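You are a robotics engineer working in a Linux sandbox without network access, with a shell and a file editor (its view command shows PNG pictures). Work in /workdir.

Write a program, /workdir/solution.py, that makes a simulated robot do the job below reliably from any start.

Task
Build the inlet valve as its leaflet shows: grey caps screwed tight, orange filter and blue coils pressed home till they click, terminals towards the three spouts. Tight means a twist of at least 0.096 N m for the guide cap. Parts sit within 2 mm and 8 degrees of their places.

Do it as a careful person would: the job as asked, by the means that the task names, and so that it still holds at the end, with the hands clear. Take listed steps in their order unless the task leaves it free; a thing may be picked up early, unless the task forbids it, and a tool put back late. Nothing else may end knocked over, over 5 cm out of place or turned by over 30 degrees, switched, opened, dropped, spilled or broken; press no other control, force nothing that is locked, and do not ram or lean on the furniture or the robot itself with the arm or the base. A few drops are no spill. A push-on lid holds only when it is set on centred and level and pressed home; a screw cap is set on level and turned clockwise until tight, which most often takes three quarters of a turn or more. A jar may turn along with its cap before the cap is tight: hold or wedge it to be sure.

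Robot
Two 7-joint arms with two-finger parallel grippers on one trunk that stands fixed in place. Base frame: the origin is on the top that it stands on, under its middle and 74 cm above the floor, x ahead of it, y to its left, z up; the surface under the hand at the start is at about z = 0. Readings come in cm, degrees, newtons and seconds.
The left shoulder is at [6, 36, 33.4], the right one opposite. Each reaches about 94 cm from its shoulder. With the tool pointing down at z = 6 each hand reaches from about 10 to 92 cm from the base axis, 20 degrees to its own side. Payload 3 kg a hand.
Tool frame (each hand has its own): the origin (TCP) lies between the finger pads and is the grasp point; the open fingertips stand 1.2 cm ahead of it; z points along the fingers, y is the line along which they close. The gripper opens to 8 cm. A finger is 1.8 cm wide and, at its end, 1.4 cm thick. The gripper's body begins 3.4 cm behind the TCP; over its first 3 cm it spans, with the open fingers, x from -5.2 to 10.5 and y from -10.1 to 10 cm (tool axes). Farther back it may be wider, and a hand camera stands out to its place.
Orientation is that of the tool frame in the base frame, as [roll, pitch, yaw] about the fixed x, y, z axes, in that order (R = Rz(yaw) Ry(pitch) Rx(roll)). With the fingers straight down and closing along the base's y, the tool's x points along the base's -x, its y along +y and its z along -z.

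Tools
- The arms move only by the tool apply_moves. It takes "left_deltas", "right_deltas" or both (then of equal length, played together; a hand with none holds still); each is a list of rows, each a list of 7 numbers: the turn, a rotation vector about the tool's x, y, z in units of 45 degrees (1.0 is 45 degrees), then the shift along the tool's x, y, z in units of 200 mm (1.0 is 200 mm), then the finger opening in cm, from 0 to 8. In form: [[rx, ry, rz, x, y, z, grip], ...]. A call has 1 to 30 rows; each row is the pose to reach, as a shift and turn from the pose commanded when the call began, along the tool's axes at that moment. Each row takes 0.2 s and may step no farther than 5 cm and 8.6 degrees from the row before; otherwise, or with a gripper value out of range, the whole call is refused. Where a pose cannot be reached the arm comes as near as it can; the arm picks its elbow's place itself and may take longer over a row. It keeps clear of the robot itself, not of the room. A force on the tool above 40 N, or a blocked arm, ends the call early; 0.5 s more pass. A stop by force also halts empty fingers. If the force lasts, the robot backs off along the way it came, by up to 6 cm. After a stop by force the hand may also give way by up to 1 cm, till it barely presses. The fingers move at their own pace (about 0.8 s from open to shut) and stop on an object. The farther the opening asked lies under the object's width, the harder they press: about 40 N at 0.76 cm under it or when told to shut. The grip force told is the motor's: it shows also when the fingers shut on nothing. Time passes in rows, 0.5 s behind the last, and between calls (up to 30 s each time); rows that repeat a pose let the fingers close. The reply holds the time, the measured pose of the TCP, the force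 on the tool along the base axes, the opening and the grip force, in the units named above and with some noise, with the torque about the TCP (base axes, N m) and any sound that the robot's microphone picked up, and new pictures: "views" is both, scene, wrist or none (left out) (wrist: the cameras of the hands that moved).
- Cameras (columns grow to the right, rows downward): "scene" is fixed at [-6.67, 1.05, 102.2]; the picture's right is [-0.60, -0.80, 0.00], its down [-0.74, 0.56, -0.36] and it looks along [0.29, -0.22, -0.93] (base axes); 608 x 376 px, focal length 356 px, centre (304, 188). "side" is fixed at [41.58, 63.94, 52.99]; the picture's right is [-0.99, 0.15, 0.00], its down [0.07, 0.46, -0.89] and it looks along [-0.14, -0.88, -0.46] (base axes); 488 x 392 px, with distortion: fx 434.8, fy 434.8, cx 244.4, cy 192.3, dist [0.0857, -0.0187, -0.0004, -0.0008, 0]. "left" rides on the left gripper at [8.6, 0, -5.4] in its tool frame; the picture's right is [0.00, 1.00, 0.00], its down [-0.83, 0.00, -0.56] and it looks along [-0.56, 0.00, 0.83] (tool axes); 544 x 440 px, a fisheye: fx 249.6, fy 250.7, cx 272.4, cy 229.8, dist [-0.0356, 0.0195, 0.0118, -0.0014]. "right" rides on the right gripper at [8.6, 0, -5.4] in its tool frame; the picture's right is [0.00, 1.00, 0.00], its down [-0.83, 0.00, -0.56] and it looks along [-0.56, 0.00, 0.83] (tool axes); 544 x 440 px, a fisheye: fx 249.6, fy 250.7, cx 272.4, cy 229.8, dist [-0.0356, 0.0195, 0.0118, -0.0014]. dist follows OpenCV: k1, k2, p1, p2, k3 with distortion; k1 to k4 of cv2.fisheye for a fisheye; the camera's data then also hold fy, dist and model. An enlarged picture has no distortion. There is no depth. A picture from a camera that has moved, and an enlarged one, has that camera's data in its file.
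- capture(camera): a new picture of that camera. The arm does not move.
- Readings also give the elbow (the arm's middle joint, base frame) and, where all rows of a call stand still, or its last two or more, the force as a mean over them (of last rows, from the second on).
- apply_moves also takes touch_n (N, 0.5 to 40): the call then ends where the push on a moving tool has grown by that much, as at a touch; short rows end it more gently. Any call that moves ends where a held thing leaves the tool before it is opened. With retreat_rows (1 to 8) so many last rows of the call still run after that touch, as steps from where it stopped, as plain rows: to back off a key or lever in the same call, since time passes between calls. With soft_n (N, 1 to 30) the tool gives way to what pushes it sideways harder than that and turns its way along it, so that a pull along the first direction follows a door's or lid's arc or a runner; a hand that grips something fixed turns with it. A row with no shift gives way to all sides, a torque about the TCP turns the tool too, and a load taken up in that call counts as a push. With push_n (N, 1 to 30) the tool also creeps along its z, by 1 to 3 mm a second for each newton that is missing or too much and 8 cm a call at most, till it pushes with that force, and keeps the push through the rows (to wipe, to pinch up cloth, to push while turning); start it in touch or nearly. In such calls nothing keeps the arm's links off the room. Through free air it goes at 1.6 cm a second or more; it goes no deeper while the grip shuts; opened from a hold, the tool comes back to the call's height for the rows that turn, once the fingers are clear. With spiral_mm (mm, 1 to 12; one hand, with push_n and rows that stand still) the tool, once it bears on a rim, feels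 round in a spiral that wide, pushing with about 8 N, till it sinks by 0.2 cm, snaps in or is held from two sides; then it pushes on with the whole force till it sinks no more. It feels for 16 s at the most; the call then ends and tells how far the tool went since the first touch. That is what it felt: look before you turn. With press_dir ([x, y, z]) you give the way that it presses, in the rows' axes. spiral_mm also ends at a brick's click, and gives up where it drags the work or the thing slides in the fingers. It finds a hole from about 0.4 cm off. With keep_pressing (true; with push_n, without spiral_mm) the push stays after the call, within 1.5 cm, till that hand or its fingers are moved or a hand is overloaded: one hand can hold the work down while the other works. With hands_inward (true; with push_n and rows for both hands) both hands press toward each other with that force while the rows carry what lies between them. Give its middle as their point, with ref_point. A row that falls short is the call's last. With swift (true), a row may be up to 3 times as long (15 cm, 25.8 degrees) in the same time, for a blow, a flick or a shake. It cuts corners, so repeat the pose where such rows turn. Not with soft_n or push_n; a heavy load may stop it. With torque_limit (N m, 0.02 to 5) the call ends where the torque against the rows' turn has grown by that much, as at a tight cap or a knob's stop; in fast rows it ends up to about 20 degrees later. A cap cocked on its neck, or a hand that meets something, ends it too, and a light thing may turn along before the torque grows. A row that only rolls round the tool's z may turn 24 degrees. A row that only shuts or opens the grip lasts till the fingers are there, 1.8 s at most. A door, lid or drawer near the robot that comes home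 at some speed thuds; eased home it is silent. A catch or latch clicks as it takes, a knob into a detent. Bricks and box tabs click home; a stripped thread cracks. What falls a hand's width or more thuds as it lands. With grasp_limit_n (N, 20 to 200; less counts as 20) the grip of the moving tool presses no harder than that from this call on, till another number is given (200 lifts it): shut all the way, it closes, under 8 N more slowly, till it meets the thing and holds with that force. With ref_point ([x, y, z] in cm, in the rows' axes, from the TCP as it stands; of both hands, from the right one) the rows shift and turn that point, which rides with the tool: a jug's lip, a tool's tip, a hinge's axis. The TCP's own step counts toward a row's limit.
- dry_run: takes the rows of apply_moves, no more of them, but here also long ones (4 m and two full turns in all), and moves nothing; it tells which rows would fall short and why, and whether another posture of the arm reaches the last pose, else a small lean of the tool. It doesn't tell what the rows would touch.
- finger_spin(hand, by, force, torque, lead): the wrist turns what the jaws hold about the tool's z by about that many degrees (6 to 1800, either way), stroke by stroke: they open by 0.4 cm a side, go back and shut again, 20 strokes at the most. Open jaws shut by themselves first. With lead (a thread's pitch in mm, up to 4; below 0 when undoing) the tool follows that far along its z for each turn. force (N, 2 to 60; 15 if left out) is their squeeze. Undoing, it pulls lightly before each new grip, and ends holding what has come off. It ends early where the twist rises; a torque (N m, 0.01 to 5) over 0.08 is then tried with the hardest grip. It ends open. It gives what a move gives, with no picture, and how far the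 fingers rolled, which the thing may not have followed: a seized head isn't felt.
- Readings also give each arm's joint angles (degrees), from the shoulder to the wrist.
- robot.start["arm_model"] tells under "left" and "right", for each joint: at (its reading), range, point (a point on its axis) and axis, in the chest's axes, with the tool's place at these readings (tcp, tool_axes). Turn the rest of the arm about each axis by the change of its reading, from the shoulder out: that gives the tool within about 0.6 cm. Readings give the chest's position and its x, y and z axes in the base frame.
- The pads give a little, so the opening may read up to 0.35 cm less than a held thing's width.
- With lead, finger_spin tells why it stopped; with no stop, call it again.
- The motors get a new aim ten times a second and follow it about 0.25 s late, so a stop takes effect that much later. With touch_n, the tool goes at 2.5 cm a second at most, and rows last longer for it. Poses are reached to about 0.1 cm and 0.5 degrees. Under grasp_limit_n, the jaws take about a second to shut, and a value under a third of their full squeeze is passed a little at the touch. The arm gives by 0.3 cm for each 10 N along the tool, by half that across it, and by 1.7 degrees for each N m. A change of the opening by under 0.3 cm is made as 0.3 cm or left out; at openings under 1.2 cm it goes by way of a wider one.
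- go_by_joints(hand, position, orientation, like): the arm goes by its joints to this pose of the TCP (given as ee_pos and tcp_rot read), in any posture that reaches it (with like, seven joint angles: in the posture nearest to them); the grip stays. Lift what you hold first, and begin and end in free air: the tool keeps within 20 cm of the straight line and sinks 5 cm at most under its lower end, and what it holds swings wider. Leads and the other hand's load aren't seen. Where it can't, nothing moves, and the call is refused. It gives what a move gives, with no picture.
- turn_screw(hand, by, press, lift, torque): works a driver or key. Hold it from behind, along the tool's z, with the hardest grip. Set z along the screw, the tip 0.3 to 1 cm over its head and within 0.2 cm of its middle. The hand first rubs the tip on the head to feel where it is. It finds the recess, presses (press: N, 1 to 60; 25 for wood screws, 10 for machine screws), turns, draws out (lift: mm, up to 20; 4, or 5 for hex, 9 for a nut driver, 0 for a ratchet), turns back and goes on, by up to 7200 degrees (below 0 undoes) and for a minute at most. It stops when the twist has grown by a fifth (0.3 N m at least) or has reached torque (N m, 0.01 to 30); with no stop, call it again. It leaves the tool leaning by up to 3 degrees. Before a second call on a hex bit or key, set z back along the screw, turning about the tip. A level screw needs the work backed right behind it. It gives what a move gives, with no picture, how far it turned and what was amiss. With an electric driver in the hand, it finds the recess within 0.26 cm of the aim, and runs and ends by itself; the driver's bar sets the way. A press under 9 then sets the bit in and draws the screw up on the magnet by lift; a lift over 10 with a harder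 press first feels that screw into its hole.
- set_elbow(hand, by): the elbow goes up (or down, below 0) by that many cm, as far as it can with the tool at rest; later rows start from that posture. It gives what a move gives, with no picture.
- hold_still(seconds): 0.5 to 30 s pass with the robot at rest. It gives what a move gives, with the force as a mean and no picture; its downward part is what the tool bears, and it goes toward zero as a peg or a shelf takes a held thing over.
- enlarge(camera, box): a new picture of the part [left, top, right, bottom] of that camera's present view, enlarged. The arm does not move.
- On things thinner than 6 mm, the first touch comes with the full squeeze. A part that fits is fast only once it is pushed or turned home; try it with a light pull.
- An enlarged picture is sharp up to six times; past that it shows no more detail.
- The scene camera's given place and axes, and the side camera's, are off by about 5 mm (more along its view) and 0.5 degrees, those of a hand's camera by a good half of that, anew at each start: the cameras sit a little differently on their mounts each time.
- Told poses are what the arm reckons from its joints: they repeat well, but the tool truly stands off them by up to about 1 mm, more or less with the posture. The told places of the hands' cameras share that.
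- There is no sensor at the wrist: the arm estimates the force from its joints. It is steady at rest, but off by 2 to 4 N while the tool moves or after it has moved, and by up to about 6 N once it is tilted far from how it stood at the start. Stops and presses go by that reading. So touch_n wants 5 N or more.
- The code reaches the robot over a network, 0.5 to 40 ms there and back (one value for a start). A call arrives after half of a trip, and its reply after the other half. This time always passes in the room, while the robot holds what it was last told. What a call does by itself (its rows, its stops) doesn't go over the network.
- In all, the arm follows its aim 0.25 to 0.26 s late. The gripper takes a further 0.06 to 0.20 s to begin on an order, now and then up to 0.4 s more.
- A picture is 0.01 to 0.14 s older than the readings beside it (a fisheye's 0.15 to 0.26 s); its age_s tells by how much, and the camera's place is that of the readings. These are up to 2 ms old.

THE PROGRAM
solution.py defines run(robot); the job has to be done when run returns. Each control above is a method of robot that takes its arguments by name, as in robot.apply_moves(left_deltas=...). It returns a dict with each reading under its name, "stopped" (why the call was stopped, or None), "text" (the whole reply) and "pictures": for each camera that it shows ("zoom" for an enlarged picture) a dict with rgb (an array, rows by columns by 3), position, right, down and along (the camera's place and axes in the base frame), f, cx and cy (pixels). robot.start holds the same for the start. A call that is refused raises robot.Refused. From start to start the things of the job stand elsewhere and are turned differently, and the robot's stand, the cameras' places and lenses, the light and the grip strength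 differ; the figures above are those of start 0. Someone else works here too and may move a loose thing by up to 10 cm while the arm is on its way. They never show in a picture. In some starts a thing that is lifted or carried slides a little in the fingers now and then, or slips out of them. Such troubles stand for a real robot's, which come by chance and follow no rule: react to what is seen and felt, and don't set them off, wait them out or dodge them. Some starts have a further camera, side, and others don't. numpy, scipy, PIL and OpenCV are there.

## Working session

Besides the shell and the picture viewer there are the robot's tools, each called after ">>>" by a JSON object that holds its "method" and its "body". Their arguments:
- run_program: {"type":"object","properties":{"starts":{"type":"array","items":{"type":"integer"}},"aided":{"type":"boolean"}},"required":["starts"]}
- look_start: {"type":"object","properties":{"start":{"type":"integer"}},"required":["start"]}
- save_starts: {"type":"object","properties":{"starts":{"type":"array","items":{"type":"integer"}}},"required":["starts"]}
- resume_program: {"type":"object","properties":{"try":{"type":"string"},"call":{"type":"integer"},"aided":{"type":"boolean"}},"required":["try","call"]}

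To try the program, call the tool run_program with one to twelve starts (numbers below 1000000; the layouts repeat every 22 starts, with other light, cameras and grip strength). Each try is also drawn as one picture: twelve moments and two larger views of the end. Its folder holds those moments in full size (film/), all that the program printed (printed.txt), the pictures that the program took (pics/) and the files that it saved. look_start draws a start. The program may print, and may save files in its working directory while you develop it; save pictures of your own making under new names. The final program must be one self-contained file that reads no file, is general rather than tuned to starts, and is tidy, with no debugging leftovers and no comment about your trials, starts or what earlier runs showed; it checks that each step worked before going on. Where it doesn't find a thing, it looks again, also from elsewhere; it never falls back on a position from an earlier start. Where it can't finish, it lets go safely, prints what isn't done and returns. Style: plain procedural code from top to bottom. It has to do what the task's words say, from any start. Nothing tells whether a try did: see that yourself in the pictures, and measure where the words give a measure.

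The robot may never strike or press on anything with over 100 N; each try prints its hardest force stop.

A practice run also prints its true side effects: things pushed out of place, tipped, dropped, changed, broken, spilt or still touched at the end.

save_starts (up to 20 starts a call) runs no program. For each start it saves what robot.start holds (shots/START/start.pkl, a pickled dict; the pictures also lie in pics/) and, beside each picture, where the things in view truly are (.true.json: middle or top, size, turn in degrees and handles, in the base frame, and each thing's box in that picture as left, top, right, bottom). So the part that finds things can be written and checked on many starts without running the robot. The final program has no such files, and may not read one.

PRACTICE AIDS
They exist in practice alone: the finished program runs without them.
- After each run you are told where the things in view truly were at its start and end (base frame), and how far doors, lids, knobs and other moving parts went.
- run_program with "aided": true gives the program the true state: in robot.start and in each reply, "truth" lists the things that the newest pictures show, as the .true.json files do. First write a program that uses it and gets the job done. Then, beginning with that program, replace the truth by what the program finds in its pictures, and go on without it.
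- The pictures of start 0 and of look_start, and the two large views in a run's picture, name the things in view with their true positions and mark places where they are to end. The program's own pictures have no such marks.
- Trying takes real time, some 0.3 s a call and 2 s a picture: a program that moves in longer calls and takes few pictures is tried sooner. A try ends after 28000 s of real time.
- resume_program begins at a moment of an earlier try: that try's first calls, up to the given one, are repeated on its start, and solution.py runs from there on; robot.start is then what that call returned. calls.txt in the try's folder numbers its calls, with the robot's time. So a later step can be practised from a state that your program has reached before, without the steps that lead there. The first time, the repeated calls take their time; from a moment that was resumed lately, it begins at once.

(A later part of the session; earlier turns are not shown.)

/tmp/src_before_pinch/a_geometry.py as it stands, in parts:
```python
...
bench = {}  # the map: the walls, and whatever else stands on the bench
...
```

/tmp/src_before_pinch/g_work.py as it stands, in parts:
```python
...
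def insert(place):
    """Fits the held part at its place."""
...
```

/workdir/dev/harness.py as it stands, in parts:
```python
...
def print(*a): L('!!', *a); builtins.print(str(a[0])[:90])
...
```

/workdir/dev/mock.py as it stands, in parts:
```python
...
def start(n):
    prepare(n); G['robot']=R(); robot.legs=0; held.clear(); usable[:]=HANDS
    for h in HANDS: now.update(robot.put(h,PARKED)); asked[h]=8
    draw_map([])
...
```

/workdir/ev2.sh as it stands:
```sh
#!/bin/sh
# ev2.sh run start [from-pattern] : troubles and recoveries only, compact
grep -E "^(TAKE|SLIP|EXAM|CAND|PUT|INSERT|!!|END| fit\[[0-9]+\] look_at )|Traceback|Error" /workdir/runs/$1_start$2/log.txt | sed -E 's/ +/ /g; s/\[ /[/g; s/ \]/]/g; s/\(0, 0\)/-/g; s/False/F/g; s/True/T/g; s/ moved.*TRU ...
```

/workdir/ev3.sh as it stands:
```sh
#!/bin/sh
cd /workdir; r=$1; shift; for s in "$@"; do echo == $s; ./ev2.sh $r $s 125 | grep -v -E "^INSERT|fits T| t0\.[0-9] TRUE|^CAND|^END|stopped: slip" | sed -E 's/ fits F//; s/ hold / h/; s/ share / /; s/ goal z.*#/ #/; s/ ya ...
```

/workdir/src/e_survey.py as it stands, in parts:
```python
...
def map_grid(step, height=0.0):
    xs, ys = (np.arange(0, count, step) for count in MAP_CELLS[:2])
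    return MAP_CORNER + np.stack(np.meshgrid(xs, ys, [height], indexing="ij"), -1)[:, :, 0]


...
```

>>> {"method": "run_program", "body": {"starts": [1,2,5,9,11,13,14,15,16,19,20,21], "aided": true}}

```text
start 1: the program ran to its end; ended at 117 s after 67 calls; force stops 0; side effects: none; picture: runs/040_start1/film.png
truly, at the start (base frame, cm): valve diaphragm middle [44.0, -41.8, 0.7], turned -115.0 degrees; valve plunger middle [25.3, -21.0, 1.9], turned 90.0 degrees; valve diaphragm middle [16.9, -17.3, 0.7], turned -147.0 degrees; valve plunger middle [29.5, -21.0, 1.9], turned 90.0 degrees; valve diaphragm middle [13.8, -55.1, 0.7], turned 12.0 degrees; valve plunger middle [33.7, -21.0, 1.9], turned 90.0 degrees; guide cap middle [24.4, -61.2, 1.3], turned 20.0 degrees; valve coil middle [19.2, -36.8, 1.4], turned 160.0 degrees; guide cap middle [49.7, -70.1, 1.3], turned -14.0 degrees; valve coil middle [18.2, -69.5, 1.4], turned 121.0 degrees; guide cap middle [44.5, -50.2, 1.3], turned -79.0 degrees; valve coil middle [37.0, -69.1, 1.4], turned 157.0 degrees; inlet filter middle [46.2, -16.5, 1.4], turned 130.0 degrees; valve leaflet middle [62.1, -34.7, 13.3], turned -93.0 degrees; blue plug middle [32.4, -8.2, 3.1], turned 90.0 degrees; brown plug middle [28.6, -8.2, 3.1], turned 90.0 degrees
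truly, at the end (base frame, cm): valve diaphragm middle [44.0, -41.8, 0.7], turned -115.0 degrees; valve plunger middle [25.3, -21.0, 1.9], turned 90.0 degrees; valve diaphragm middle [16.9, -17.3, 0.7], turned -147.0 degrees; valve plunger middle [29.5, -21.0, 1.9], turned 90.0 degrees; valve diaphragm middle [13.8, -55.1, 0.7], turned 12.0 degrees; valve plunger middle [33.7, -21.0, 1.9], turned 90.0 degrees; guide cap middle [24.4, -61.2, 1.3], turned 20.0 degrees; valve coil middle [45.0, -60.1, 1.4], turned -37.0 degrees; guide cap middle [49.7, -70.1, 1.3], turned -14.0 degrees; valve coil middle [18.2, -69.5, 1.4], turned 121.0 degrees; guide cap middle [44.5, -50.2, 1.3], turned -79.0 degrees; valve coil middle [37.0, -69.1, 1.4], turned 157.0 degrees; inlet filter middle [46.2, -16.5, 1.4], turned 130.0 degrees
the fingers did not close on the coil
the right hand does not get to where it should
the right hand does not get to where it should

start 2: the program ran to its end; ended at 112 s after 43 calls; force stops 0; side effects: none; picture: runs/040_start2/film.png
truly, at the start (base frame, cm): valve diaphragm middle [42.5, -7.0, 0.7], turned -13.0 degrees; valve plunger middle [25.3, -1.0, 1.9], turned 90.0 degrees; valve diaphragm middle [46.6, 3.0, 0.7], turned 71.0 degrees; valve plunger middle [29.5, -1.0, 1.9], turned 90.0 degrees; valve diaphragm middle [20.2, -10.2, 0.7], turned 145.0 degrees; valve plunger middle [33.7, -1.0, 1.9], turned 90.0 degrees; guide cap middle [36.8, -47.5, 1.3], turned -3.0 degrees; valve coil middle [21.9, -35.0, 1.4], turned -127.0 degrees; guide cap middle [12.4, -49.4, 1.3], turned -149.0 degrees; valve coil middle [32.7, -41.0, 1.4], turned 22.0 degrees; guide cap middle [15.7, -18.4, 1.3], turned 118.0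 degrees; valve coil middle [45.3, -32.9, 1.4], turned 91.0 degrees; inlet filter middle [46.3, -16.4, 1.4], turned 97.0 degrees; valve leaflet middle [61.4, -25.5, 13.3], turned -92.0 degrees; blue plug middle [32.4, 11.8, 3.1], turned 90.0 degrees; brown plug middle [28.6, 11.8, 3.1], turned 90.0 degrees
truly, at the end (base frame, cm): valve diaphragm middle [42.5, -7.0, 0.7], turned -13.0 degrees; valve plunger middle [25.3, -1.0, 1.9], turned 90.0 degrees; valve diaphragm middle [46.6, 3.0, 0.7], turned 71.0 degrees; valve plunger middle [29.5, -1.0, 1.9], turned 90.0 degrees; valve diaphragm middle [20.2, -10.2, 0.7], turned 145.0 degrees; valve plunger middle [33.7, -1.0, 1.9], turned 90.0 degrees; guide cap middle [36.8, -47.5, 1.3], turned -3.0 degrees; valve coil middle [33.0, -7.9, 1.4], turned -32.0 degrees; guide cap middle [12.4, -49.4, 1.3], turned -149.0 degrees; valve coil middle [32.7, -41.0, 1.4], turned 22.0 degrees; guide cap middle [15.7, -18.4, 1.3], turned 118.0 degrees; valve coil middle [45.3, -32.9, 1.4], turned 91.0 degrees; inlet filter middle [46.3, -16.4, 1.4], turned 97.0 degrees

start 5: the program ran to its end; ended at 236 s after 109 calls; force stops 0; side effects: none; picture: runs/040_start5/film.png
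truly, at the start (base frame, cm): valve diaphragm middle [10.8, -19.8, 0.7], turned 148.0 degrees; valve plunger middle [25.3, -11.0, 1.9], turned 90.0 degrees; valve diaphragm middle [36.1, -17.5, 0.7], turned -95.0 degrees; valve plunger middle [29.5, -11.0, 1.9], turned 90.0 degrees; valve diaphragm middle [20.4, -20.7, 0.7], turned -141.0 degrees; valve plunger middle [33.7, -11.0, 1.9], turned 90.0 degrees; guide cap middle [28.3, -46.9, 1.3], turned -53.0 degrees; valve coil middle [18.0, -38.8, 1.4], turned 129.0 degrees; guide cap middle [45.7, -57.1, 1.3], turned 22.0 degrees; valve coil middle [20.8, -62.9, 1.4], turned -69.0 degrees; guide cap middle [30.4, -52.1, 1.3], turned 19.0 degrees; valve coil middle [56.5, -61.0, 1.4], turned 82.0 degrees; inlet filter middle [36.3, -52.4, 1.4], turned 92.0 degrees; valve leaflet middle [57.8, -29.6, 13.3], turned -84.0 degrees; blue plug middle [32.4, 1.8, 3.1], turned 90.0 degrees; brown plug middle [28.6, 1.8, 3.1], turned 90.0 degrees
truly, at the end (base frame, cm): valve diaphragm middle [10.8, -19.8, 0.7], turned 148.0 degrees; valve plunger middle [25.3, -11.0, 1.9], turned 90.0 degrees; valve diaphragm middle [36.1, -17.5, 0.7], turned -95.0 degrees; valve plunger middle [29.5, -11.0, 1.9], turned 90.0 degrees; valve diaphragm middle [20.4, -20.7, 0.7], turned -141.0 degrees; valve plunger middle [33.7, -11.0, 1.9], turned 90.0 degrees; guide cap middle [28.3, -46.9, 1.3], turned -53.0 degrees; valve coil middle [36.9, -3.1, 1.4], turned 2.0 degrees; guide cap middle [45.7, -57.1, 1.3], turned 22.0 degrees; valve coil middle [15.3, -9.5, 1.4], turned -87.0 degrees; guide cap middle [30.4, -52.1, 1.3], turned 19.0 degrees; valve coil middle [41.2, -13.8, 1.4], turned 130.0 degrees; inlet filter middle [36.3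, -52.4, 1.4], turned 92.0 degrees
the right hand was stopped in row 8 (right hand): the force on the tool changed by as much
the right hand was stopped in row 8 (right hand): the force on the tool changed by as much

start 9: the program ran to its end; ended at 198 s after 98 calls; force stops 0; side effects: none; picture: runs/040_start9/film.png
truly, at the start (base frame, cm): valve diaphragm middle [21.3, -14.7, 0.7], turned -152.0 degrees; valve plunger middle [25.3, -1.0, 1.9], turned 90.0 degrees; valve diaphragm middle [44.2, -16.4, 0.7], turned -57.0 degrees; valve plunger middle [29.5, -1.0, 1.9], turned 90.0 degrees; valve diaphragm middle [40.2, -1.4, 0.7], turned 119.0 degrees; valve plunger middle [33.7, -1.0, 1.9], turned 90.0 degrees; guide cap middle [29.9, -9.0, 1.3], turned 59.0 degrees; valve coil middle [26.9, -54.0, 1.4], turned -121.0 degrees; guide cap middle [43.0, -40.6, 1.3], turned -89.0 degrees; valve coil middle [13.9, -21.9, 1.4], turned 175.0 degrees; guide cap middle [32.0, -42.6, 1.3], turned 34.0 degrees; valve coil middle [17.8, -35.1, 1.4], turned -95.0 degrees; inlet filter middle [18.0, -3.6, 1.4], turned -47.0 degrees; valve leaflet middle [60.7, -14.1, 13.3], turned -93.0 degrees; blue plug middle [32.4, 11.8, 3.1], turned 90.0 degrees; brown plug middle [28.6, 11.8, 3.1], turned 90.0 degrees
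truly, at the end (base frame, cm): valve diaphragm middle [21.3, -14.7, 0.7], turned -152.0 degrees; valve plunger middle [25.3, -1.0, 1.9], turned 90.0 degrees; valve diaphragm middle [44.2, -16.4, 0.7], turned -57.0 degrees; valve plunger middle [29.5, -1.0, 1.9], turned 90.0 degrees; valve diaphragm middle [40.2, -1.4, 0.7], turned 119.0 degrees; valve plunger middle [33.7, -1.0, 1.9], turned 90.0 degrees; guide cap middle [29.9, -9.0, 1.3], turned 59.0 degrees; valve coil middle [41.0, -8.0, 1.4], turned -59.0 degrees; guide cap middle [43.0, -40.6, 1.3], turned -89.0 degrees; valve coil middle [13.9, -21.9, 1.4], turned 175.0 degrees; guide cap middle [32.0, -42.6, 1.3], turned 34.0 degrees; valve coil middle [23.2, -8.2, 1.4], turned -120.0 degrees; inlet filter middle [18.0, -3.6, 1.4], turned -47.0 degrees
the fingers did not close on the coil
a coil is no longer where it was

start 11: the program ran to its end; ended at 96 s after 37 calls; force stops 0; side effects: none; picture: runs/040_start11/film.png
truly, at the start (base frame, cm): valve diaphragm middle [39.6, -4.9, 0.7], turned 25.0 degrees; valve plunger middle [25.3, -1.0, 1.9], turned 90.0 degrees; valve diaphragm middle [23.5, -39.1, 0.7], turned 75.0 degrees; valve plunger middle [29.5, -1.0, 1.9], turned 90.0 degrees; valve diaphragm middle [18.8, -7.2, 0.7], turned -125.0 degrees; valve plunger middle [33.7, -1.0, 1.9], turned 90.0 degrees; guide cap middle [28.4, -49.0, 1.3], turned 163.0 degrees; valve coil middle [17.8, -33.9, 1.4], turned 120.0 degrees; guide cap middle [43.9, -19.8, 1.3], turned -99.0 degrees; valve coil middle [18.5, -25.7, 1.4], turned -133.0 degrees; guide cap middle [53.0, -45.5, 1.3], turned 153.0 degrees; valve coil middle [42.4, -40.8, 1.4], turned 119.0 degrees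; inlet filter middle [46.9, -27.0, 1.4], turned -120.0 degrees; valve leaflet middle [60.4, -17.7, 13.3], turned -91.0 degrees; blue plug middle [32.4, 11.8, 3.1], turned 90.0 degrees; brown plug middle [28.6, 11.8, 3.1], turned 90.0 degrees
truly, at the end (base frame, cm): valve diaphragm middle [39.6, -4.9, 0.7], turned 25.0 degrees; valve plunger middle [25.3, -1.0, 1.9], turned 90.0 degrees; valve diaphragm middle [23.5, -39.1, 0.7], turned 75.0 degrees; valve plunger middle [29.5, -1.0, 1.9], turned 90.0 degrees; valve diaphragm middle [18.8, -7.2, 0.7], turned -125.0 degrees; valve plunger middle [33.7, -1.0, 1.9], turned 90.0 degrees; guide cap middle [28.4, -49.0, 1.3], turned 163.0 degrees; valve coil middle [17.8, -33.9, 1.4], turned 120.0 degrees; guide cap middle [43.9, -19.8, 1.3], turned -99.0 degrees; valve coil middle [17.0, -16.1, 1.4], turned -150.0 degrees; guide cap middle [53.0, -45.5, 1.3], turned 153.0 degrees; valve coil middle [42.4, -40.8, 1.4], turned 119.0 degrees; inlet filter middle [46.9, -27.0, 1.4], turned -120.0 degrees

start 13: the program ran to its end; ended at 222 s after 99 calls; force stops 0; side effects: none; picture: runs/040_start13/film.png
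truly, at the start (base frame, cm): valve diaphragm middle [22.0, -32.1, 0.7], turned -48.0 degrees; valve plunger middle [25.3, -1.0, 1.9], turned 90.0 degrees; valve diaphragm middle [15.5, -16.0, 0.7], turned -54.0 degrees; valve plunger middle [29.5, -1.0, 1.9], turned 90.0 degrees; valve diaphragm middle [28.4, 6.9, 0.7], turned -179.0 degrees; valve plunger middle [33.7, -1.0, 1.9], turned 90.0 degrees; guide cap middle [8.5, -24.2, 1.3], turned -102.0 degrees; valve coil middle [18.2, -51.3, 1.4], turned -11.0 degrees; guide cap middle [17.4, -41.6, 1.3], turned 77.0 degrees; valve coil middle [45.6, -35.9, 1.4], turned -170.0 degrees; guide cap middle [39.8, -47.2, 1.3], turned 45.0 degrees; valve coil middle [25.3, -40.0, 1.4], turned 108.0 degrees; inlet filter middle [20.9, -23.9, 1.4], turned -141.0 degrees; valve leaflet middle [61.0, -27.7, 13.3], turned -90.0 degrees; blue plug middle [32.4, 11.8, 3.1], turned 90.0 degrees; brown plug middle [28.6, 11.8, 3.1], turned 90.0 degrees
truly, at the end (base frame, cm): valve diaphragm middle [22.0, -32.1, 0.7], turned -48.0 degrees; valve plunger middle [25.3, -1.0, 1.9], turned 90.0 degrees; valve diaphragm middle [15.5, -16.0, 0.7], turned -54.0 degrees; valve plunger middle [29.5, -1.0, 1.9], turned 90.0 degrees; valve diaphragm middle [28.4, 6.9, 0.7], turned -179.0 degrees; valve plunger middle [33.7, -1.0, 1.9], turned 90.0 degrees; guide cap middle [18.9, -8.2, 1.3], turned -144.0 degrees; valve coil middle [43.2, -8.0, 1.4], turned 56.0 degrees; guide cap middle [45.2, 0.5, 1.3], turned 124.0 degrees; valve coil middle [45.6, -35.9, 1.4], turned -170.0 degrees; guide cap middle [39.8, -47.2, 1.3], turned 45.0 degrees; valve coil middle [25.3, -40.0, 1.4], turned 108.0 degrees; inlet filter middle [20.9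, -23.9, 1.4], turned -141.0 degrees

start 14: the program ran to its end; ended at 228 s after 113 calls; force stops 0; side effects: none; picture: runs/040_start14/film.png
truly, at the start (base frame, cm): valve diaphragm middle [43.3, -26.1, 0.7], turned -122.0 degrees; valve plunger middle [25.3, -1.0, 1.9], turned 90.0 degrees; valve diaphragm middle [22.3, -17.2, 0.7], turned -125.0 degrees; valve plunger middle [29.5, -1.0, 1.9], turned 90.0 degrees; valve diaphragm middle [24.0, -30.8, 0.7], turned 24.0 degrees; valve plunger middle [33.7, -1.0, 1.9], turned 90.0 degrees; guide cap middle [41.4, -50.4, 1.3], turned -57.0 degrees; valve coil middle [19.3, -55.0, 1.4], turned -115.0 degrees; guide cap middle [46.1, -41.4, 1.3], turned -73.0 degrees; valve coil middle [16.6, -25.8, 1.4], turned 56.0 degrees; guide cap middle [34.8, -40.1, 1.3], turned 130.0 degrees; valve coil middle [27.9, -48.9, 1.4], turned -14.0 degrees; inlet filter middle [16.2, -4.2, 1.4], turned -79.0 degrees; valve leaflet middle [61.5, -26.4, 13.3], turned -89.0 degrees; blue plug middle [32.4, 11.8, 3.1], turned 90.0 degrees; brown plug middle [28.6, 11.8, 3.1], turned 90.0 degrees
truly, at the end (base frame, cm): valve diaphragm middle [43.3, -26.1, 0.7], turned -122.0 degrees; valve plunger middle [25.3, -1.0, 1.9], turned 90.0 degrees; valve diaphragm middle [22.3, -17.2, 0.7], turned -125.0 degrees; valve plunger middle [29.5, -1.0, 1.9], turned 90.0 degrees; valve diaphragm middle [24.0, -30.8, 0.7], turned 24.0 degrees; valve plunger middle [33.7, -1.0, 1.9], turned 90.0 degrees; guide cap middle [41.4, -50.4, 1.3], turned -57.0 degrees; valve coil middle [36.5, -8.1, 1.4], turned -149.0 degrees; guide cap middle [46.1, -41.4, 1.3], turned -73.0 degrees; valve coil middle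 [43.0, -6.0, 1.4], turned -150.0 degrees; guide cap middle [34.8, -40.1, 1.3], turned 130.0 degrees; valve coil middle [27.9, -48.9, 1.4], turned -14.0 degrees; inlet filter middle [16.2, -4.2, 1.4], turned -79.0 degrees
the right hand does not get to where it should
the right hand does not get to where it should
the right hand does not get to where it should
the right hand does not get to where it should
the right hand does not get to where it should
the right hand does not get to where it should
the right hand does not get to where it should
the right hand does not get to where it should
the right hand does not get to where it should
the right hand was stopped in row 2 (right hand): the force on the tool changed by as much

start 15: the program ran to its end; ended at 85 s after 51 calls; force stops 0; side effects: none; picture: runs/040_start15/film.png
truly, at the start (base frame, cm): valve diaphragm middle [43.8, -24.2, 0.7], turned 123.0 degrees; valve plunger middle [25.3, -21.0, 1.9], turned 90.0 degrees; valve diaphragm middle [20.2, -14.0, 0.7], turned -165.0 degrees; valve plunger middle [29.5, -21.0, 1.9], turned 90.0 degrees; valve diaphragm middle [35.8, -26.1, 0.7], turned 50.0 degrees; valve plunger middle [33.7, -21.0, 1.9], turned 90.0 degrees; guide cap middle [14.1, -51.4, 1.3], turned 147.0 degrees; valve coil middle [43.3, -45.8, 1.4], turned -163.0 degrees; guide cap middle [43.4, -58.9, 1.3], turned -112.0 degrees; valve coil middle [23.4, -70.1, 1.4], turned 44.0 degrees; guide cap middle [19.9, -37.0, 1.3], turned 122.0 degrees; valve coil middle [43.5, -33.2, 1.4], turned -16.0 degrees; inlet filter middle [20.8, -26.2, 1.4], turned 94.0 degrees; valve leaflet middle [60.7, -52.6, 13.3], turned -98.0 degrees; blue plug middle [32.4,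 -8.2, 3.1], turned 90.0 degrees; brown plug middle [28.6, -8.2, 3.1], turned 90.0 degrees
truly, at the end (base frame, cm): valve diaphragm middle [43.8, -24.2, 0.7], turned 123.0 degrees; valve plunger middle [25.3, -21.0, 1.9], turned 90.0 degrees; valve diaphragm middle [20.2, -14.0, 0.7], turned -165.0 degrees; valve plunger middle [29.5, -21.0, 1.9], turned 90.0 degrees; valve diaphragm middle [35.8, -26.1, 0.7], turned 50.0 degrees; valve plunger middle [33.7, -21.0, 1.9], turned 90.0 degrees; guide cap middle [14.1, -51.4, 1.3], turned 147.0 degrees; valve coil middle [43.3, -45.8, 1.4], turned -163.0 degrees; guide cap middle [43.4, -58.9, 1.3], turned -112.0 degrees; valve coil middle [23.4, -70.1, 1.4], turned 44.0 degrees; guide cap middle [32.2, -63.9, 1.3], turned 57.0 degrees; valve coil middle [43.5, -33.2, 1.4], turned -16.0 degrees; inlet filter middle [20.8, -26.2, 1.4], turned 94.0 degrees

start 16: the program ran to its end; ended at 72 s after 32 calls; force stops 0; side effects: none; picture: runs/040_start16/film.png
truly, at the start (base frame, cm): valve diaphragm middle [31.6, -26.8, 0.7], turned -140.0 degrees; valve plunger middle [25.3, -21.0, 1.9], turned 90.0 degrees; valve diaphragm middle [43.0, -42.8, 0.7], turned -175.0 degrees; valve plunger middle [29.5, -21.0, 1.9], turned 90.0 degrees; valve diaphragm middle [39.4, -29.3, 0.7], turned 29.0 degrees; valve plunger middle [33.7, -21.0, 1.9], turned 90.0 degrees; guide cap middle [43.7, -69.0, 1.3], turned -136.0 degrees; valve coil middle [31.0, -66.9, 1.4], turned 21.0 degrees; guide cap middle [44.6, -49.9, 1.3], turned -28.0 degrees; valve coil middle [15.7, -51.7, 1.4], turned -133.0 degrees; guide cap middle [18.5, -37.8, 1.3], turned 62.0 degrees; valve coil middle [35.3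, -59.7, 1.4], turned -146.0 degrees; inlet filter middle [44.1, -21.8, 1.4], turned -124.0 degrees; valve leaflet middle [60.0, -37.8, 13.3], turned -94.0 degrees; blue plug middle [32.4, -8.2, 3.1], turned 90.0 degrees; brown plug middle [28.6, -8.2, 3.1], turned 90.0 degrees
truly, at the end (base frame, cm): valve diaphragm middle [31.6, -26.8, 0.7], turned -140.0 degrees; valve plunger middle [25.3, -21.0, 1.9], turned 90.0 degrees; valve diaphragm middle [43.0, -42.8, 0.7], turned -175.0 degrees; valve plunger middle [29.5, -21.0, 1.9], turned 90.0 degrees; valve diaphragm middle [39.4, -29.3, 0.7], turned 29.0 degrees; valve plunger middle [33.7, -21.0, 1.9], turned 90.0 degrees; guide cap middle [43.7, -69.0, 1.3], turned -136.0 degrees; valve coil middle [31.0, -66.9, 1.4], turned 21.0 degrees; guide cap middle [44.6, -49.9, 1.3], turned -28.0 degrees; valve coil middle [15.7, -51.7, 1.4], turned -133.0 degrees; guide cap middle [19.5, -64.2, 1.3], turned 19.0 degrees; valve coil middle [35.3, -59.7, 1.4], turned -146.0 degrees; inlet filter middle [44.1, -21.8, 1.4], turned -124.0 degrees

start 19: the program ran to its end; ended at 200 s after 86 calls; force stops 0; side effects: none; picture: runs/040_start19/film.png
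truly, at the start (base frame, cm): valve diaphragm middle [43.1, -6.4, 0.7], turned -88.0 degrees; valve plunger middle [25.3, -1.0, 1.9], turned 90.0 degrees; valve diaphragm middle [16.0, -4.2, 0.7], turned 109.0 degrees; valve plunger middle [29.5, -1.0, 1.9], turned 90.0 degrees; valve diaphragm middle [42.4, 6.3, 0.7], turned -63.0 degrees; valve plunger middle [33.7, -1.0, 1.9], turned 90.0 degrees; guide cap middle [34.6, -56.8, 1.3], turned -133.0 degrees; valve coil middle [27.7, -44.4, 1.4], turned 26.0 degrees; guide cap middle [18.8, -28.9, 1.3], turned 139.0 degrees; valve coil middle [46.3, -25.1, 1.4], turned 121.0 degrees; guide cap middle [36.3, -4.6, 1.3], turned 72.0 degrees; valve coil middle [22.5, -52.4, 1.4], turned -57.0 degrees; inlet filter middle [17.5, -14.0, 1.4], turned -130.0 degrees; valve leaflet middle [61.3, -22.9, 13.3], turned -88.0 degrees; blue plug middle [32.4, 11.8, 3.1], turned 90.0 degrees; brown plug middle [28.6, 11.8, 3.1], turned 90.0 degrees
truly, at the end (base frame, cm): valve diaphragm middle [43.1, -6.4, 0.7], turned -88.0 degrees; valve plunger middle [25.3, -1.0, 1.9], turned 90.0 degrees; valve diaphragm middle [16.0, -4.2, 0.7], turned 109.0 degrees; valve plunger middle [29.5, -1.0, 1.9], turned 90.0 degrees; valve diaphragm middle [42.4, 6.3, 0.7], turned -63.0 degrees; valve plunger middle [33.7, -1.0, 1.9], turned 90.0 degrees; guide cap middle [34.6, -56.8, 1.3], turned -133.0 degrees; valve coil middle [27.7, -44.4, 1.4], turned 26.0 degrees; guide cap middle [23.2, -8.6, 1.3], turned 104.0 degrees; valve coil middle [46.3, -25.1, 1.4], turned 121.0 degrees; guide cap middle [36.3, -4.6, 1.3], turned 72.0 degrees; valve coil middle [29.2, -8.0, 1.4], turned -31.0 degrees; inlet filter middle [17.5, -14.0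, 1.4], turned -130.0 degrees

start 20: the program ran to its end; ended at 105 s after 61 calls; force stops 0; side effects: none; picture: runs/040_start20/film.png
truly, at the start (base frame, cm): valve diaphragm middle [15.6, 5.8, 0.7], turned 71.0 degrees; valve plunger middle [25.3, -1.0, 1.9], turned 90.0 degrees; valve diaphragm middle [33.2, -6.5, 0.7], turned -19.0 degrees; valve plunger middle [29.5, -1.0, 1.9], turned 90.0 degrees; valve diaphragm middle [21.9, -17.6, 0.7], turned -137.0 degrees; valve plunger middle [33.7, -1.0, 1.9], turned 90.0 degrees; guide cap middle [42.6, -25.3, 1.3], turned -10.0 degrees; valve coil middle [42.0, -43.6, 1.4], turned -77.0 degrees; guide cap middle [34.9, -54.6, 1.3], turned 50.0 degrees; valve coil middle [16.0, -24.7, 1.4], turned 67.0 degrees; guide cap middle [19.2, -47.7, 1.3], turned 93.0 degrees; valve coil middle [28.1, -42.6, 1.4], turned -59.0 degrees; inlet filter middle [43.9, -5.4, 1.4], turned 60.0 degrees; valve leaflet middle [59.2, -32.6, 13.3], turned -97.0 degrees; blue plug middle [32.4, 11.8, 3.1], turned 90.0 degrees; brown plug middle [28.6, 11.8, 3.1], turned 90.0 degrees
truly, at the end (base frame, cm): valve diaphragm middle [15.6, 5.8, 0.7], turned 71.0 degrees; valve plunger middle [25.3, -1.0, 1.9], turned 90.0 degrees; valve diaphragm middle [33.2, -6.5, 0.7], turned -19.0 degrees; valve plunger middle [29.5, -1.0, 1.9], turned 90.0 degrees; valve diaphragm middle [21.9, -17.6, 0.7], turned -137.0 degrees; valve plunger middle [33.7, -1.0, 1.9], turned 90.0 degrees; guide cap middle [42.6, -25.3, 1.3], turned -10.0 degrees; valve coil middle [42.0, -43.6, 1.4], turned -77.0 degrees; guide cap middle [50.4, 0.9, 2.4], turned -172.0 degrees; valve coil middle [19.0, -10.0, 1.4],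 turned 29.0 degrees; guide cap middle [19.2, -47.7, 1.3], turned 93.0 degrees; valve coil middle [28.1, -42.6, 1.4], turned -59.0 degrees; inlet filter middle [43.9, -5.4, 1.4], turned 60.0 degrees

start 21: the program ran to its end; ended at 94 s after 35 calls; force stops 0; side effects: none; picture: runs/040_start21/film.png
truly, at the start (base frame, cm): valve diaphragm middle [39.6, 13.0, 0.7], turned -30.0 degrees; valve plunger middle [20.3, 4.0, 1.9], turned 90.0 degrees; valve diaphragm middle [20.9, -3.4, 0.7], turned -137.0 degrees; valve plunger middle [24.5, 4.0, 1.9], turned 90.0 degrees; valve diaphragm middle [12.5, -16.1, 0.7], turned -17.0 degrees; valve plunger middle [28.7, 4.0, 1.9], turned 90.0 degrees; guide cap middle [39.0, -9.1, 1.3], turned 79.0 degrees; valve coil middle [26.1, -33.5, 1.4], turned 5.0 degrees; guide cap middle [21.0, -41.6, 1.3], turned -112.0 degrees; valve coil middle [29.2, -40.8, 1.4], turned 144.0 degrees; guide cap middle [39.5, -18.5, 1.3], turned -103.0 degrees; valve coil middle [20.3, -34.4, 1.4], turned 103.0 degrees; inlet filter middle [39.7, -27.2, 1.4], turned -109.0 degrees; valve leaflet middle [54.6, -22.2, 13.3], turned -89.0 degrees; blue plug middle [27.4, 16.8, 3.1], turned 90.0 degrees
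truly, at the end (base frame, cm): valve diaphragm middle [39.6, 13.0, 0.7], turned -30.0 degrees; valve plunger middle [20.3, 4.0, 1.9], turned 90.0 degrees; valve diaphragm middle [20.9, -3.4, 0.7], turned -137.0 degrees; valve plunger middle [24.5, 4.0, 1.9], turned 90.0 degrees; valve diaphragm middle [12.5, -16.1, 0.7], turned -17.0 degrees; valve plunger middle [28.7, 4.0, 1.9], turned 90.0 degrees; guide cap middle [39.0, -9.1, 1.3], turned 79.0 degrees; valve coil middle [26.1, -33.5, 1.4], turned 5.0 degrees; guide cap middle [35.4, 1.4, 1.3], turned -112.0 degrees; valve coil middle [29.2, -40.8, 1.4], turned 144.0 degrees; guide cap middle [39.5, -18.5, 1.3], turned -103.0 degrees; valve coil middle [20.3, -34.4, 1.4], turned 103.0 degrees; inlet filter middle [39.7, -27.2, 1.4], turned -109.0 degrees
```

```bash
cd /workdir; for s in 1 2 5 9 11 14 19 20; do echo == $s; ./ev2.sh 040 $s 130 | grep -v -E "^END" | sed -E 's/ fits F//; s/ hold / h/; s/ goal z.*#/ #/; s/ yaw / y/; s/ at \[/ [/; s/the fingers did not close on the/NOCLOSE/; s/is no longer where it was/GONE/; s/was stopped in row . \(.* hand\): the force on the tool changed.*/TOUCH/; s/ \(- - F\)//; s/ open [0-9.]+//; s/does not get to where it should/SHORT/' | grep -v "^ fit" | head -24; done
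```

```text
== 1
TAKE coil right [19.13 -36.93 1.4] h1 0 ((1 0) (-1 0) F) lean 20 cost 19.3 #2
!! NOCLOSE coil
!! the right hand SHORT
!! the right hand SHORT
TAKE coil right [19.1 -36.84 1.4] h1 10 ((1 0.65) - F) lean 15 cost 20.8 #32
PUT coil [45. -60. 0.] lean 15 t0 cost 5.7 #45
!! MOVED
== 2
TAKE cap right [12.25 -49.33 1.3] h2 10 ((1 0) (0 -20) F) lean 10 cost 42.6 #2
!! NO PLAN cap [12.23 -49.39 1.3]
TAKE coil left [21.84 -34.88 1.4] h0 15 lean 10 cost 9.1 #9
PUT coil [33. -8. 0.] lean 10 t0 cost 5.9 #31
!! MOVED
== 5
TAKE coil right [56.26 -61.09 1.4] h1 0 lean -0 cost 9.6 #2
!! the right hand TOUCH
TAKE coil right [56.31 -61.05 1.4] h1 0 lean -0 cost 9.0 #17
!! the right hand TOUCH
TAKE coil right [56.31 -61.07 1.4] h2 30 lean -0 cost 13.0 #26
PUT coil [41. -14. 0.] lean 5 t5 cost 9.2 #39
!! MOVED
TAKE coil right [20.56 -62.98 1.4] h0 30 lean -50 cost 12.5 #56
PUT coil [15. -10. 0.] lean -40 t10 cost 11.5 #69
!! MOVED
TAKE coil right [17.74 -38.83 1.4] h0 -20 ((1 0) (0 -20) F) lean -50 cost 23.3 #81
PUT coil [37. -4. 0.] lean -40 t8 cost 11.5 #95
!! MOVED
== 9
TAKE coil right [26.76 -53.96 1.4] h2 15 lean -40 cost 16.4 #2
!! NOCLOSE coil
TAKE coil right [26.78 -53.88 1.4] h0 -45 lean 20 cost 17.2 #21
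!! a coil GONE
!! truth [33.7 -52.1 1.4] 0 -105.0
TAKE coil right [33.7 -52.1 1.4] h2 0 lean 10 cost 8.7 #33
PUT coil [41. -8. 0.] lean 10 t0 cost 5.4 #47
!! MOVED
TAKE coil left [17.67 -35.07 1.4] h0 0 ((1 0.65) - F) lean 25 cost 9.1 #58
PUT coil [23. -8. 0.] lean 15 t11 cost 6.9 #86
!! MOVED
== 11
TAKE coil left [17.72 -33.81 1.4] h0 20 (- (0 -20) F) lean -50 cost 19.7 #2
!! NO PLAN coil [17.66 -33.9 1.4]
TAKE coil left [18.41 -25.62 1.4] h2 0 lean 10 cost 8.7 #7
PUT coil [17. -16. 0.] lean 10 t0 cost 6.3 #24
!! MOVED
== 14
TAKE coil left [16.55 -25.83 1.4] h2 0 lean 20 cost 8.8 #2
PUT coil [43. -6. 0.] lean 20 t0 cost 4.3 #23
!! MOVED
TAKE coil right [19.23 -55.02 1.4] h2 15 lean 20 cost 29.8 #34
!! the right hand SHORT
!! the right hand SHORT
!! the right hand SHORT
!! the right hand SHORT
TAKE coil right [19.23 -55.02 1.4] h2 15 lean 30 cost 29.5 #50
!! the right hand SHORT
!! the right hand SHORT
!! the right hand SHORT
!! the right hand SHORT
TAKE coil right [19.23 -55.02 1.4] h2 15 lean 20 cost 30.4 #60
!! the right hand SHORT
TAKE coil right [19.23 -55.02 1.4] h2 10 (- (-1 0) F) lean -40 cost 24.1 #70
!! the right hand TOUCH
TAKE coil right [19.19 -54.95 1.4] h1 20 ((1 0.65) (0 20) F) lean 25 cost 23.1 #81
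PUT coil [37. -8. 0.] lean 25 t3 cost 7.7 #95
!! MOVED
== 19
TAKE cap left [18.92 -28.87 1.3] h2 -15 lean 10 cost 20.8 #2
PUT cap [23. -8. 0.] lean -0 t90 cost 18.5 #20
!! MOVED
TAKE cap right [34.86 -56.76 1.3] h1 10 (- (0 20) F) lean -50 cost 27.2 #30
!! NO PLAN cap [34.74 -56.72 1.2]
TAKE coil right [22.73 -52.35 1.4] h0 30 lean -30 cost 13.4 #39
PUT coil [29. -8. 0.] lean -20 t10 cost 11.6 #70
!! MOVED
== 20
TAKE cap right [34.79 -54.58 1.3] h0 15 lean -40 cost 13.9 #2
PUT cap [53. 0. 0.] lean 35 t34 cost 8.4 #16
!! MOVED
TAKE coil left [15.93 -24.66 1.4] h2 0 lean 20 cost 9.1 #28
PUT coil [19. -10. 0.] lean 20 t0 cost 4.2 #49
!! MOVED
```

```bash
cd /workdir; cat lg.sh; ./lg.sh 040 1 5 22 210; echo; ./lg.sh 040 9 8 20 170; echo; ./lg.sh 040 5 8 17 170; echo; ./lg.sh 040 14 36 46 210
```

```text
#!/bin/sh
# lg.sh run start from to : log lines between call numbers, without the survey's searches
awk -v a=$3 -v b=$4 '{ if (match($0, /^  #[0-9]+/)) n = substr($0, 4, RLENGTH - 3) + 0; if (n >= a && n <= b && $0 !~ /^ search find/) print }' /workdir/runs/$1_start$2/log.txt | sed -E 's/ +/ /g; s/\[ /[/g; s/ \]/]/g' | cut -c1-${5:-230}
 #5 19s go r dq 1 [40.51 -46.17 40.73] q[4 -46 -13 150 -23 65 0] F[0.0, 1.1, -0.1] op 8.01 0.1
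 #6 20s go r dq 1 [42.71 -47.59 42.63] q[3 -45 -12 150 -29 59 2] F[-0.3, -0.4, 0.1] op 8.01 0.0
 #7 21s go r dq 1 [44.93 -48.63 44.58] q[3 -43 -12 148 -36 53 3] F[0.2, 0.0, 1.1] op 8.01 0.1
 #8 22s go r dq 1 [46.98 -49.13 46.56] q[2 -42 -12 148 -42 47 5] F[-1.2, 0.0, -0.8] op 8.01 0.0
 #9 23s go r dq 1 [48.8 -49.12 48.65] q[2 -41 -12 146 -49 42 6] F[-2.0, -0.7, -2.3] op 8.01 0.0
 #10 24s go r dq 1 [50.57 -48.59 50.47] q[2 -40 -12 146 -56 36 7] F[-2.1, -0.3, -0.3] op 8.01 0.1
 #11 25s go r dq 1 [52.03 -47.78 52.06] q[2 -38 -12 144 -62 31 9] F[-4.1, -2.0, 0.3] op 8.01 0.0
 #12 26s go r dq 2 [53.32 -46.38 53.33] q[0 -37 -12 144 -69 25 10] F[-2.4, -1.1, 1.3] op 8.01 0.1
 #13 26s go r dq 1 [54.29 -44.87 54.23] q[2 -36 -13 142 -76 20 11] F[-2.0, -2.6, -1.5] op 8.01 0.0
 #14 27s go r dq 1 [55.01 -43.17 54.65] q[1 -35 -12 142 -83 14 13] F[-2.6, 0.2, -0.6] op 8.01 0.1
 #15 28s go r dq 1 [55.4 -41.29 54.68] q[1 -34 -12 140 -90 9 14] F[-3.4, 1.8, -1.0] op 8.01 0.0
 #16 29s go r dq 0 [55.48 -39.44 54.17] q[2 -32 -13 140 -98 3 16] F[-2.9, -0.4, -1.7] op 8.01 0.0
 #17 30s go r dq 2 [55.28 -37.7 53.44] q[3 -32 -15 139 -103 -1 16] F[-3.3, -0.4, -1.0] op 8.01 0.0
 #18 31s go r dq 1 [54.73 -36.19 52.11] q[0 -30 -13 138 -110 -8 18] F[-3.6, -1.1, 0.4] op 8.01 0.1
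 #19 32s go r dq 5 [53.86 -35.1 50.53] q[0 -29 -14 138 -113 -14 15] F[-1.9, -0.2, -0.4] op 8.01 0.0
 #20 34s go r dq 0 [20.57 -36.06 9.] q[16 15 -29 158 -160 -30 -12] F[-1.6, 2.4, 1.4] op 8.01 0.0
 search look_at coil 0.81 [19.03 -36.8 1.4] off 0.16 tilt 0
 fit[0] look_at coil share 0.91 at [19.1 -36.84 1.41] tilt 0.0 moved [0.07 -0.04 0.01] [-0.01 0.01 0.27] TRUE [19.2, -36.8, 1.4] tilt 0 yaw 160.0

 #8 12s go r dq 2 [55.36 -35.96 42.32] q[26 -20 -14 131 -46 64 4] F[-2.2, 0.0, -1.1] op 6.5 0.1
 #9 14s go r dq 3 [52.61 -48.76 15.46] q[52 12 -60 147 -110 33 36] F[-1.6, 1.3, 0.8] op 6.5 0.1
 #10 15s go r dq 5 [41.56 -49.82 9.05] q[62 30 -74 151 -128 4 47] F[0.2, 0.6, 0.6] op 6.5 0.0
 #11 17s go r dq 5 [26.86 -53.68 14.] q[69 52 -87 153 -150 -26 63] F[-1.9, 0.9, 0.0] op 6.5 0.0
 search look_at coil 0.94 [26.78 -53.87 1.4] off 0.09 tilt 0
 fit[0] look_at coil share 0.92 at [26.78 -53.88 1.4] tilt 0.0 moved [-0.01 -0.01 0.] [-0.02 0.02 -1.13] TRUE [26.9, -54.0, 1.4] tilt 0 yaw -121.0
 #14 20s ap r n1 [26.86 -53.69 14.] q[69 52 -87 153 -150 -26 63] F[-1.6, 1.2, 0.2] op 6.5 0.1
 #15 20s ap r n1 [26.87 -53.57 13.98] q[69 53 -86 154 -150 -26 63] F[-1.8, 0.2, 0.4] op 6.5 0.0
 #16 24s ap r n9 {'touch_n': 8} [26.83 -53.53 5.16] q[56 55 -67 151 -138 -16 61] F[-2.0, 0.6, 1.0] op 6.5 0.1
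 #17 26s ap r n3 {'touch_n': 8} [26.85 -53.55 2.25] q[51 56 -61 150 -135 -12 61] F[-2.1, 0.5, 1.8] op 6.5 0.0
 #18 28s ap r n1 {'grasp_limit_n': 200} [26.85 -53.56 2.25] q[51 56 -61 150 -135 -12 60] F[-2.0, 0.0, 1.3] op 0.0 22.2
 #19 29s ap r n1 [26.85 -53.56 2.24] q[51 56 -61 150 -135 -12 60] F[-2.0, 0.2, 1.2] op 6.48 0.0
!! the fingers did not close on the coil

 #8 15s go r dq 20 [60.08 -49.7 53.02] q[-12 -3 -2 94 1 84 44] F[0.2, 0.7, -0.1] op 4.9 0.1
 #9 16s go r dq 4 [45.69 -51.26 27.8] q[-35 3 13 121 1 89 76] F[-0.6, 0.5, 0.7] op 4.9 0.0
 #10 19s go r dq 4 [55.81 -61.07 13.98] q[-40 19 14 126 -7 36 77] F[-1.0, 1.1, 0.2] op 4.9 0.1
 search look_at coil 0.90 [56.26 -61.09 1.4] off 0.00 tilt 0
 fit[0] look_at coil share 0.91 at [56.31 -61.05 1.4] tilt 0.0 moved [0.05 0.04 0.] [-0.01 -0.01 2.28] TRUE [56.5, -61.0, 1.4] tilt 0 yaw 82.0
 #13 22s ap r n1 [55.81 -61.06 13.98] q[-40 19 14 126 -7 36 77] F[-1.0, 1.1, 0.3] op 4.9 0.0
 #14 23s ap r n1 [55.84 -60.92 13.98] q[-40 19 14 126 -7 37 76] F[0.1, 0.5, 0.5] op 4.9 0.1
 #15 26s ap r n8 {'touch_n': 8} [55.86 -61.09 7.71] q[-41 27 13 125 -11 29 79] F[-1.0, 0.3, 0.5] op 4.9 0.0 stopped in row 8 (right hand): TOUCH
!! the right hand was stopped in row 8 (right hand): the force on the tool changed by as much as was asked; the commanded pose now lies on the row's line, as far along as
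 #17 30s ap r n5 {'touch_n': 15} [55.9 -60.97 11.98] q[-41 21 14 126 -9 34 78] F[0.0, 0.0, -1.3] op 4.9 0.0
TAKE coil right at [56.31 -61.05 1.4] hold 1 0 ((0, 0), (0, 0), False) lean -0 fits False cost 9.0 open 4.9 way 2 h14 #17 real 59

 #36 59s go l dq 0 [48.92 36.02 65.68] q[0 -25 0 100 0 90 0] F[-0.8, -0.6, -0.7] op 6.21 0.1
 #37 62s go r dq 1 [42.77 -1.71 29.2] q[30 -12 7 147 89 38 -12] F[0.6, -1.4, 1.1] op 6.51 0.0
 #38 66s go r dq 2 [33.33 -43.41 12.12] q[91 -10 -81 166 107 -24 -9] F[0.7, 0.0, -2.5] op 6.51 0.0
 #39 REFUSED go_by_joints was refused: it found no way there; nothing moved [44. 24. -59. 167. 143. 1. -57.]
 #40 67s go r dq 3 [27.23 -50.11 10.34] q[67 6 -69 167 122 -12 -30] F[3.8, -1.7, -1.7] op 6.51 0.0
 #41 REFUSED go_by_joints was refused: it found no way there; nothing moved [44. 24. -59. 167. 143. 1. -57.]
 #42 68s go r dq 5 [23.53 -52.68 8.71] q[57 16 -64 167 130 -5 -40] F[2.5, -0.2, -1.4] op 6.51 0.0
 #43 REFUSED go_by_joints was refused: it found no way there; nothing moved [44. 24. -59. 167. 143. 1. -57.]
 #44 70s ap r n2 [21.97 -53.43 8.08] q[46 18 -65 163 156 -5 -75] F[0.5, 1.8, -2.3] op 6.51 0.0 right hand out of reach, approached as far as the arm can: row 1 (row 1: the arm would meet the robot's body; short
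!! the right hand does not get to where it should
 #46 72s ap r n4 {'touch_n': 15} [21.99 -53.43 8.09] q[46 18 -65 163 156 -5 -75] F[0.6, 1.8, -2.4] op 6.51 0.1 right hand out of reach, approached as far as the arm can: row 1 (row 1: the arm would meet the rob
!! the right hand does not get to where it should
```

```bash
cd /workdir; ./lg.sh 040 1 23 31 330 | grep -v "^ fit\|^ search"; ./lg.sh 040 14 44 44 420;  ./lg.sh 040 14 70 81 200 | grep -v " go "; cat > /tmp/q.py <<'E'
import sys; sys.path.insert(0,'/workdir/dev')
from mock import *
start(5); g=map_grid(1); H=bench['heights']
for x in range(48,64): print(x, ' '.join(f"{H[int(x+15),int(y+100)]:2d}" for y in range(-72,-40)))
E
python /tmp/q.py; ls runs/040_start5/pics | head -30
```

```text
 #23 37s ap r n1 [20.65 -35.96 9.] q[17 15 -29 158 -160 -30 -12] F[-0.7, -0.1, 0.0] op 8.01 0.0
 #24 38s ap r n3 {'touch_n': 8} [20.63 -35.91 6.13] q[11 21 -25 157 -154 -26 -19] F[-1.5, 0.7, 0.1] op 8.01 0.1
 #25 40s ap r n4 {'touch_n': 8} [20.59 -35.95 3.06] q[4 27 -20 156 -149 -21 -26] F[-1.7, 0.6, 1.9] op 8.01 0.0
 #26 42s ap r n1 {'grasp_limit_n': 200} [20.57 -35.95 3.06] q[4 27 -20 156 -149 -21 -26] F[-2.3, 1.0, 2.4] op 4.06 37.2
 #27 43s ap r n1 [20.57 -35.96 3.06] q[4 27 -20 156 -149 -21 -26] F[-2.3, 1.0, 2.4] op 8.01 0.1
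!! the fingers did not close on the coil
 #29 48s ap r n9 {'touch_n': 15} [20.58 -35.92 10.92] q[20 11 -31 159 -164 -33 -8] F[-3.1, 2.1, 0.8] op 8.01 0.2 right hand out of reach, approached as far as the arm can: row 9 (row 9: joint 5, 6 at its end (1 is at the shoulder); short by 1.1 cm and 0.0 degrees)
!! the right hand does not get to where it should
 #31 50s ap r n2 {'touch_n': 15} [20.47 -35.93 11.] q[20 10 -32 159 -164 -33 -8] F[-2.2, 0.9, -0.1] op 8.01 0.1 right hand out of reach, approached as far as the arm can: row 1 (row 1: joint 5, 6 at its end (1 is at the shoulder); short by 0.5 cm and 0.0 degrees)
!! the right hand does not get to where it should
TAKE coil right at [19.1 -36.84 1.41] hold 1 10 ((1, 0.65), (0, 0), False) lean 15 fits False cost 20.8 open 5.4 way 2 h9 #32 real 122
 #44 70s ap r n2 [21.97 -53.43 8.08] q[46 18 -65 163 156 -5 -75] F[0.5, 1.8, -2.3] op 6.51 0.0 right hand out of reach, approached as far as the arm can: row 1 (row 1: the arm would meet the robot's body; short by 0.8 cm and 1.0 degrees)
!! the right hand does not get to where it should
 #70 97s ap r n4 {'touch_n': 15} [23.58 -53.71 11.98] q[80 11 -90 167 132 -12 -49] F[2.8, 0.2, -1.6] op 6.51 0.0
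TAKE coil right at [19.23 -55.02 1.4] hold 2 10 ((0, 0), (-1, 0), False) lean -40 fits False cost 24.1 open 8.0 way 2 h9 #70 real 233
 #71 120s ap r n1 [23.58 -53.72 11.97] q[80 11 -90 167 132 -12 -49] F[2.7, 0.2, -1.6] op 7.99 0.0
 search look_at coil 0.86 [19.25 -54.93 1.4] off 0.09 tilt 0
 fit[3] look_at coil share 0.89 at [19.19 -54.95 1.4] tilt 0.0 moved [-0.06 -0.02 0.] [-0.02 0.01 -4.55] TRUE [19.3, -55.0, 1.4] tilt 0 yaw -115.0
 #77 131s ap r n1 [20.4 -54.83 9.03] q[60 41 -47 166 135 -8 -195] F[3.0, 7.6, -1.2] op 7.99 0.1
 #78 132s ap r n4 {'touch_n': 8} [20.35 -54.85 8.81] q[60 42 -47 166 135 -7 -194] F[2.3, 3.2, -0.9] op 7.99 0.1 stopped in row 2 (right hand): TOUCH
!! the right hand was stopped in row 2 (right hand): the force on the tool changed by as much as was asked; the commanded pose now lies on the row's line, as far along as the tool got
 #80 135s ap r n4 {'touch_n': 15} [20.48 -54.85 9.28] q[61 40 -48 167 134 -8 -193] F[5.2, 4.2, 0.4] op 7.99 0.0 stopped in row 2 (right hand): TOUCH
 #81 136s ap r n3 {'touch_n': 15} [20.43 -54.8 9.41] q[61 40 -48 167 133 -8 -193] F[3.0, 3.3, -1.6] op 7.99 0.0 right hand out of reach, approached as far as the arm can: row 2 (row 2: the arm would m
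TAKE coil right at [19.19 -54.95 1.4] hold 1 20 ((1, 0.65), (0, 20), False) lean 25 fits False cost 23.1 open 5.9 way 2 h9 #81 real 295
48 28 28 28 28  0  0  0  0  0  0  0  0  0  0  0  0  0  0  0  0  0  0  0  0  0  0  0  0  0  0  0  0
49 28 28 28  0  0  0  0  0  0  0  0  0  0  0  0  0  0  0  0  0  0  0  0  0  0  0  0  1  1  2  2  2
50 28 28 28 28  0  0  0  0  0  0  0  0  0  0  0  0  0  0  0  0  1  2  3  3  3  3  4  4  4  5  5  5
51 28 28 28 28  0  0  0  0  0  0  0  0  0  0  0  0  0  0  0  0  2  3  3  4  4  5  5  6  6  7  7  7
52 28 28 28  0  0  0  0  0  0  0  0  0  0  0  0  0  0  0  0  0  2  3  3  4  4  5  5  6  6  7  7  8
53 28 28  0  0  0  0  0  0  0  0  0  0  0  0  0  0  0  0  0  0  2  3  3  4  4  5  5  6  6  7  7  8
54 28 28 28  0  0  0  0  0  0  0  0  0  0  0  0  0  0  0  0  0  2  3  3  4  4  5  5  6  7  7  9 10
55 28 28  0  0  0  0  0  0  0  0  0  0  0  0  0  0  0  0  0  0  3  3  4  4  5  6  7  8  9 11 12 13
56  0  0  0  0  0  0  0  0  0  0  0  0  0  0  0  0  0  0  0  0  2  4  5  6  7  8  8  9 10 10 11 12
57  0  0  0  0  0  0  0  0  0  0  0  0  0  0  0  0  0  0  0  0  1  5  6  6  7  7  8  9  9 10 11 11
58  0  0  0  0  0  0  0  0  0  0  0  0  0  0  0  0  0  0  0  0  0  5  6  6  7  8  8  9  9 10 11 11
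59  0  0  0  0  0  0  0  0  0  0  0  0  0  0  0  0  0  0  0  0  0  7  7  8  8  9  9 10 10 11 12 12
60  0  0  0  0  0  0  0  0  0  0  0  0  0  0  0  0  0  0  0  0  0 16 25 14 15 15 16 12 18 13 13 13
61 28 28 28  0  0  0  0  0  0  0  0  0  0  0  0  0  0  0  0  0  0 17 25 28 28 28 28 28 28 28 28 28
62 28 28 28 28  0  0  0  0  0  0  0  0  0  0  0  0  0  0  0  0  0 18 27 28 28 28 28 28 28 28 28 28
63 28 28 28 28  0  0  0  0  0  0  0  0  0  0  0  0  0  0  0  0  0 19 27 28 28 28 28 28 28 28 28 28
000_left.json
000_left.png
000_right.json
000_right.png
000_scene.json
000_scene.png
000_side.json
000_side.png
015_zoom.json
015_zoom.png
026_zoom.json
026_zoom.png
037_zoom.json
037_zoom.png
048_zoom.json
048_zoom.png
062_zoom.json
062_zoom.png
075_zoom.json
075_zoom.png
085_zoom.json
085_zoom.png
093_zoom.json
093_zoom.png
106_zoom.json
106_zoom.png
116_zoom.json
116_zoom.png
122_zoom.json
122_zoom.png
```

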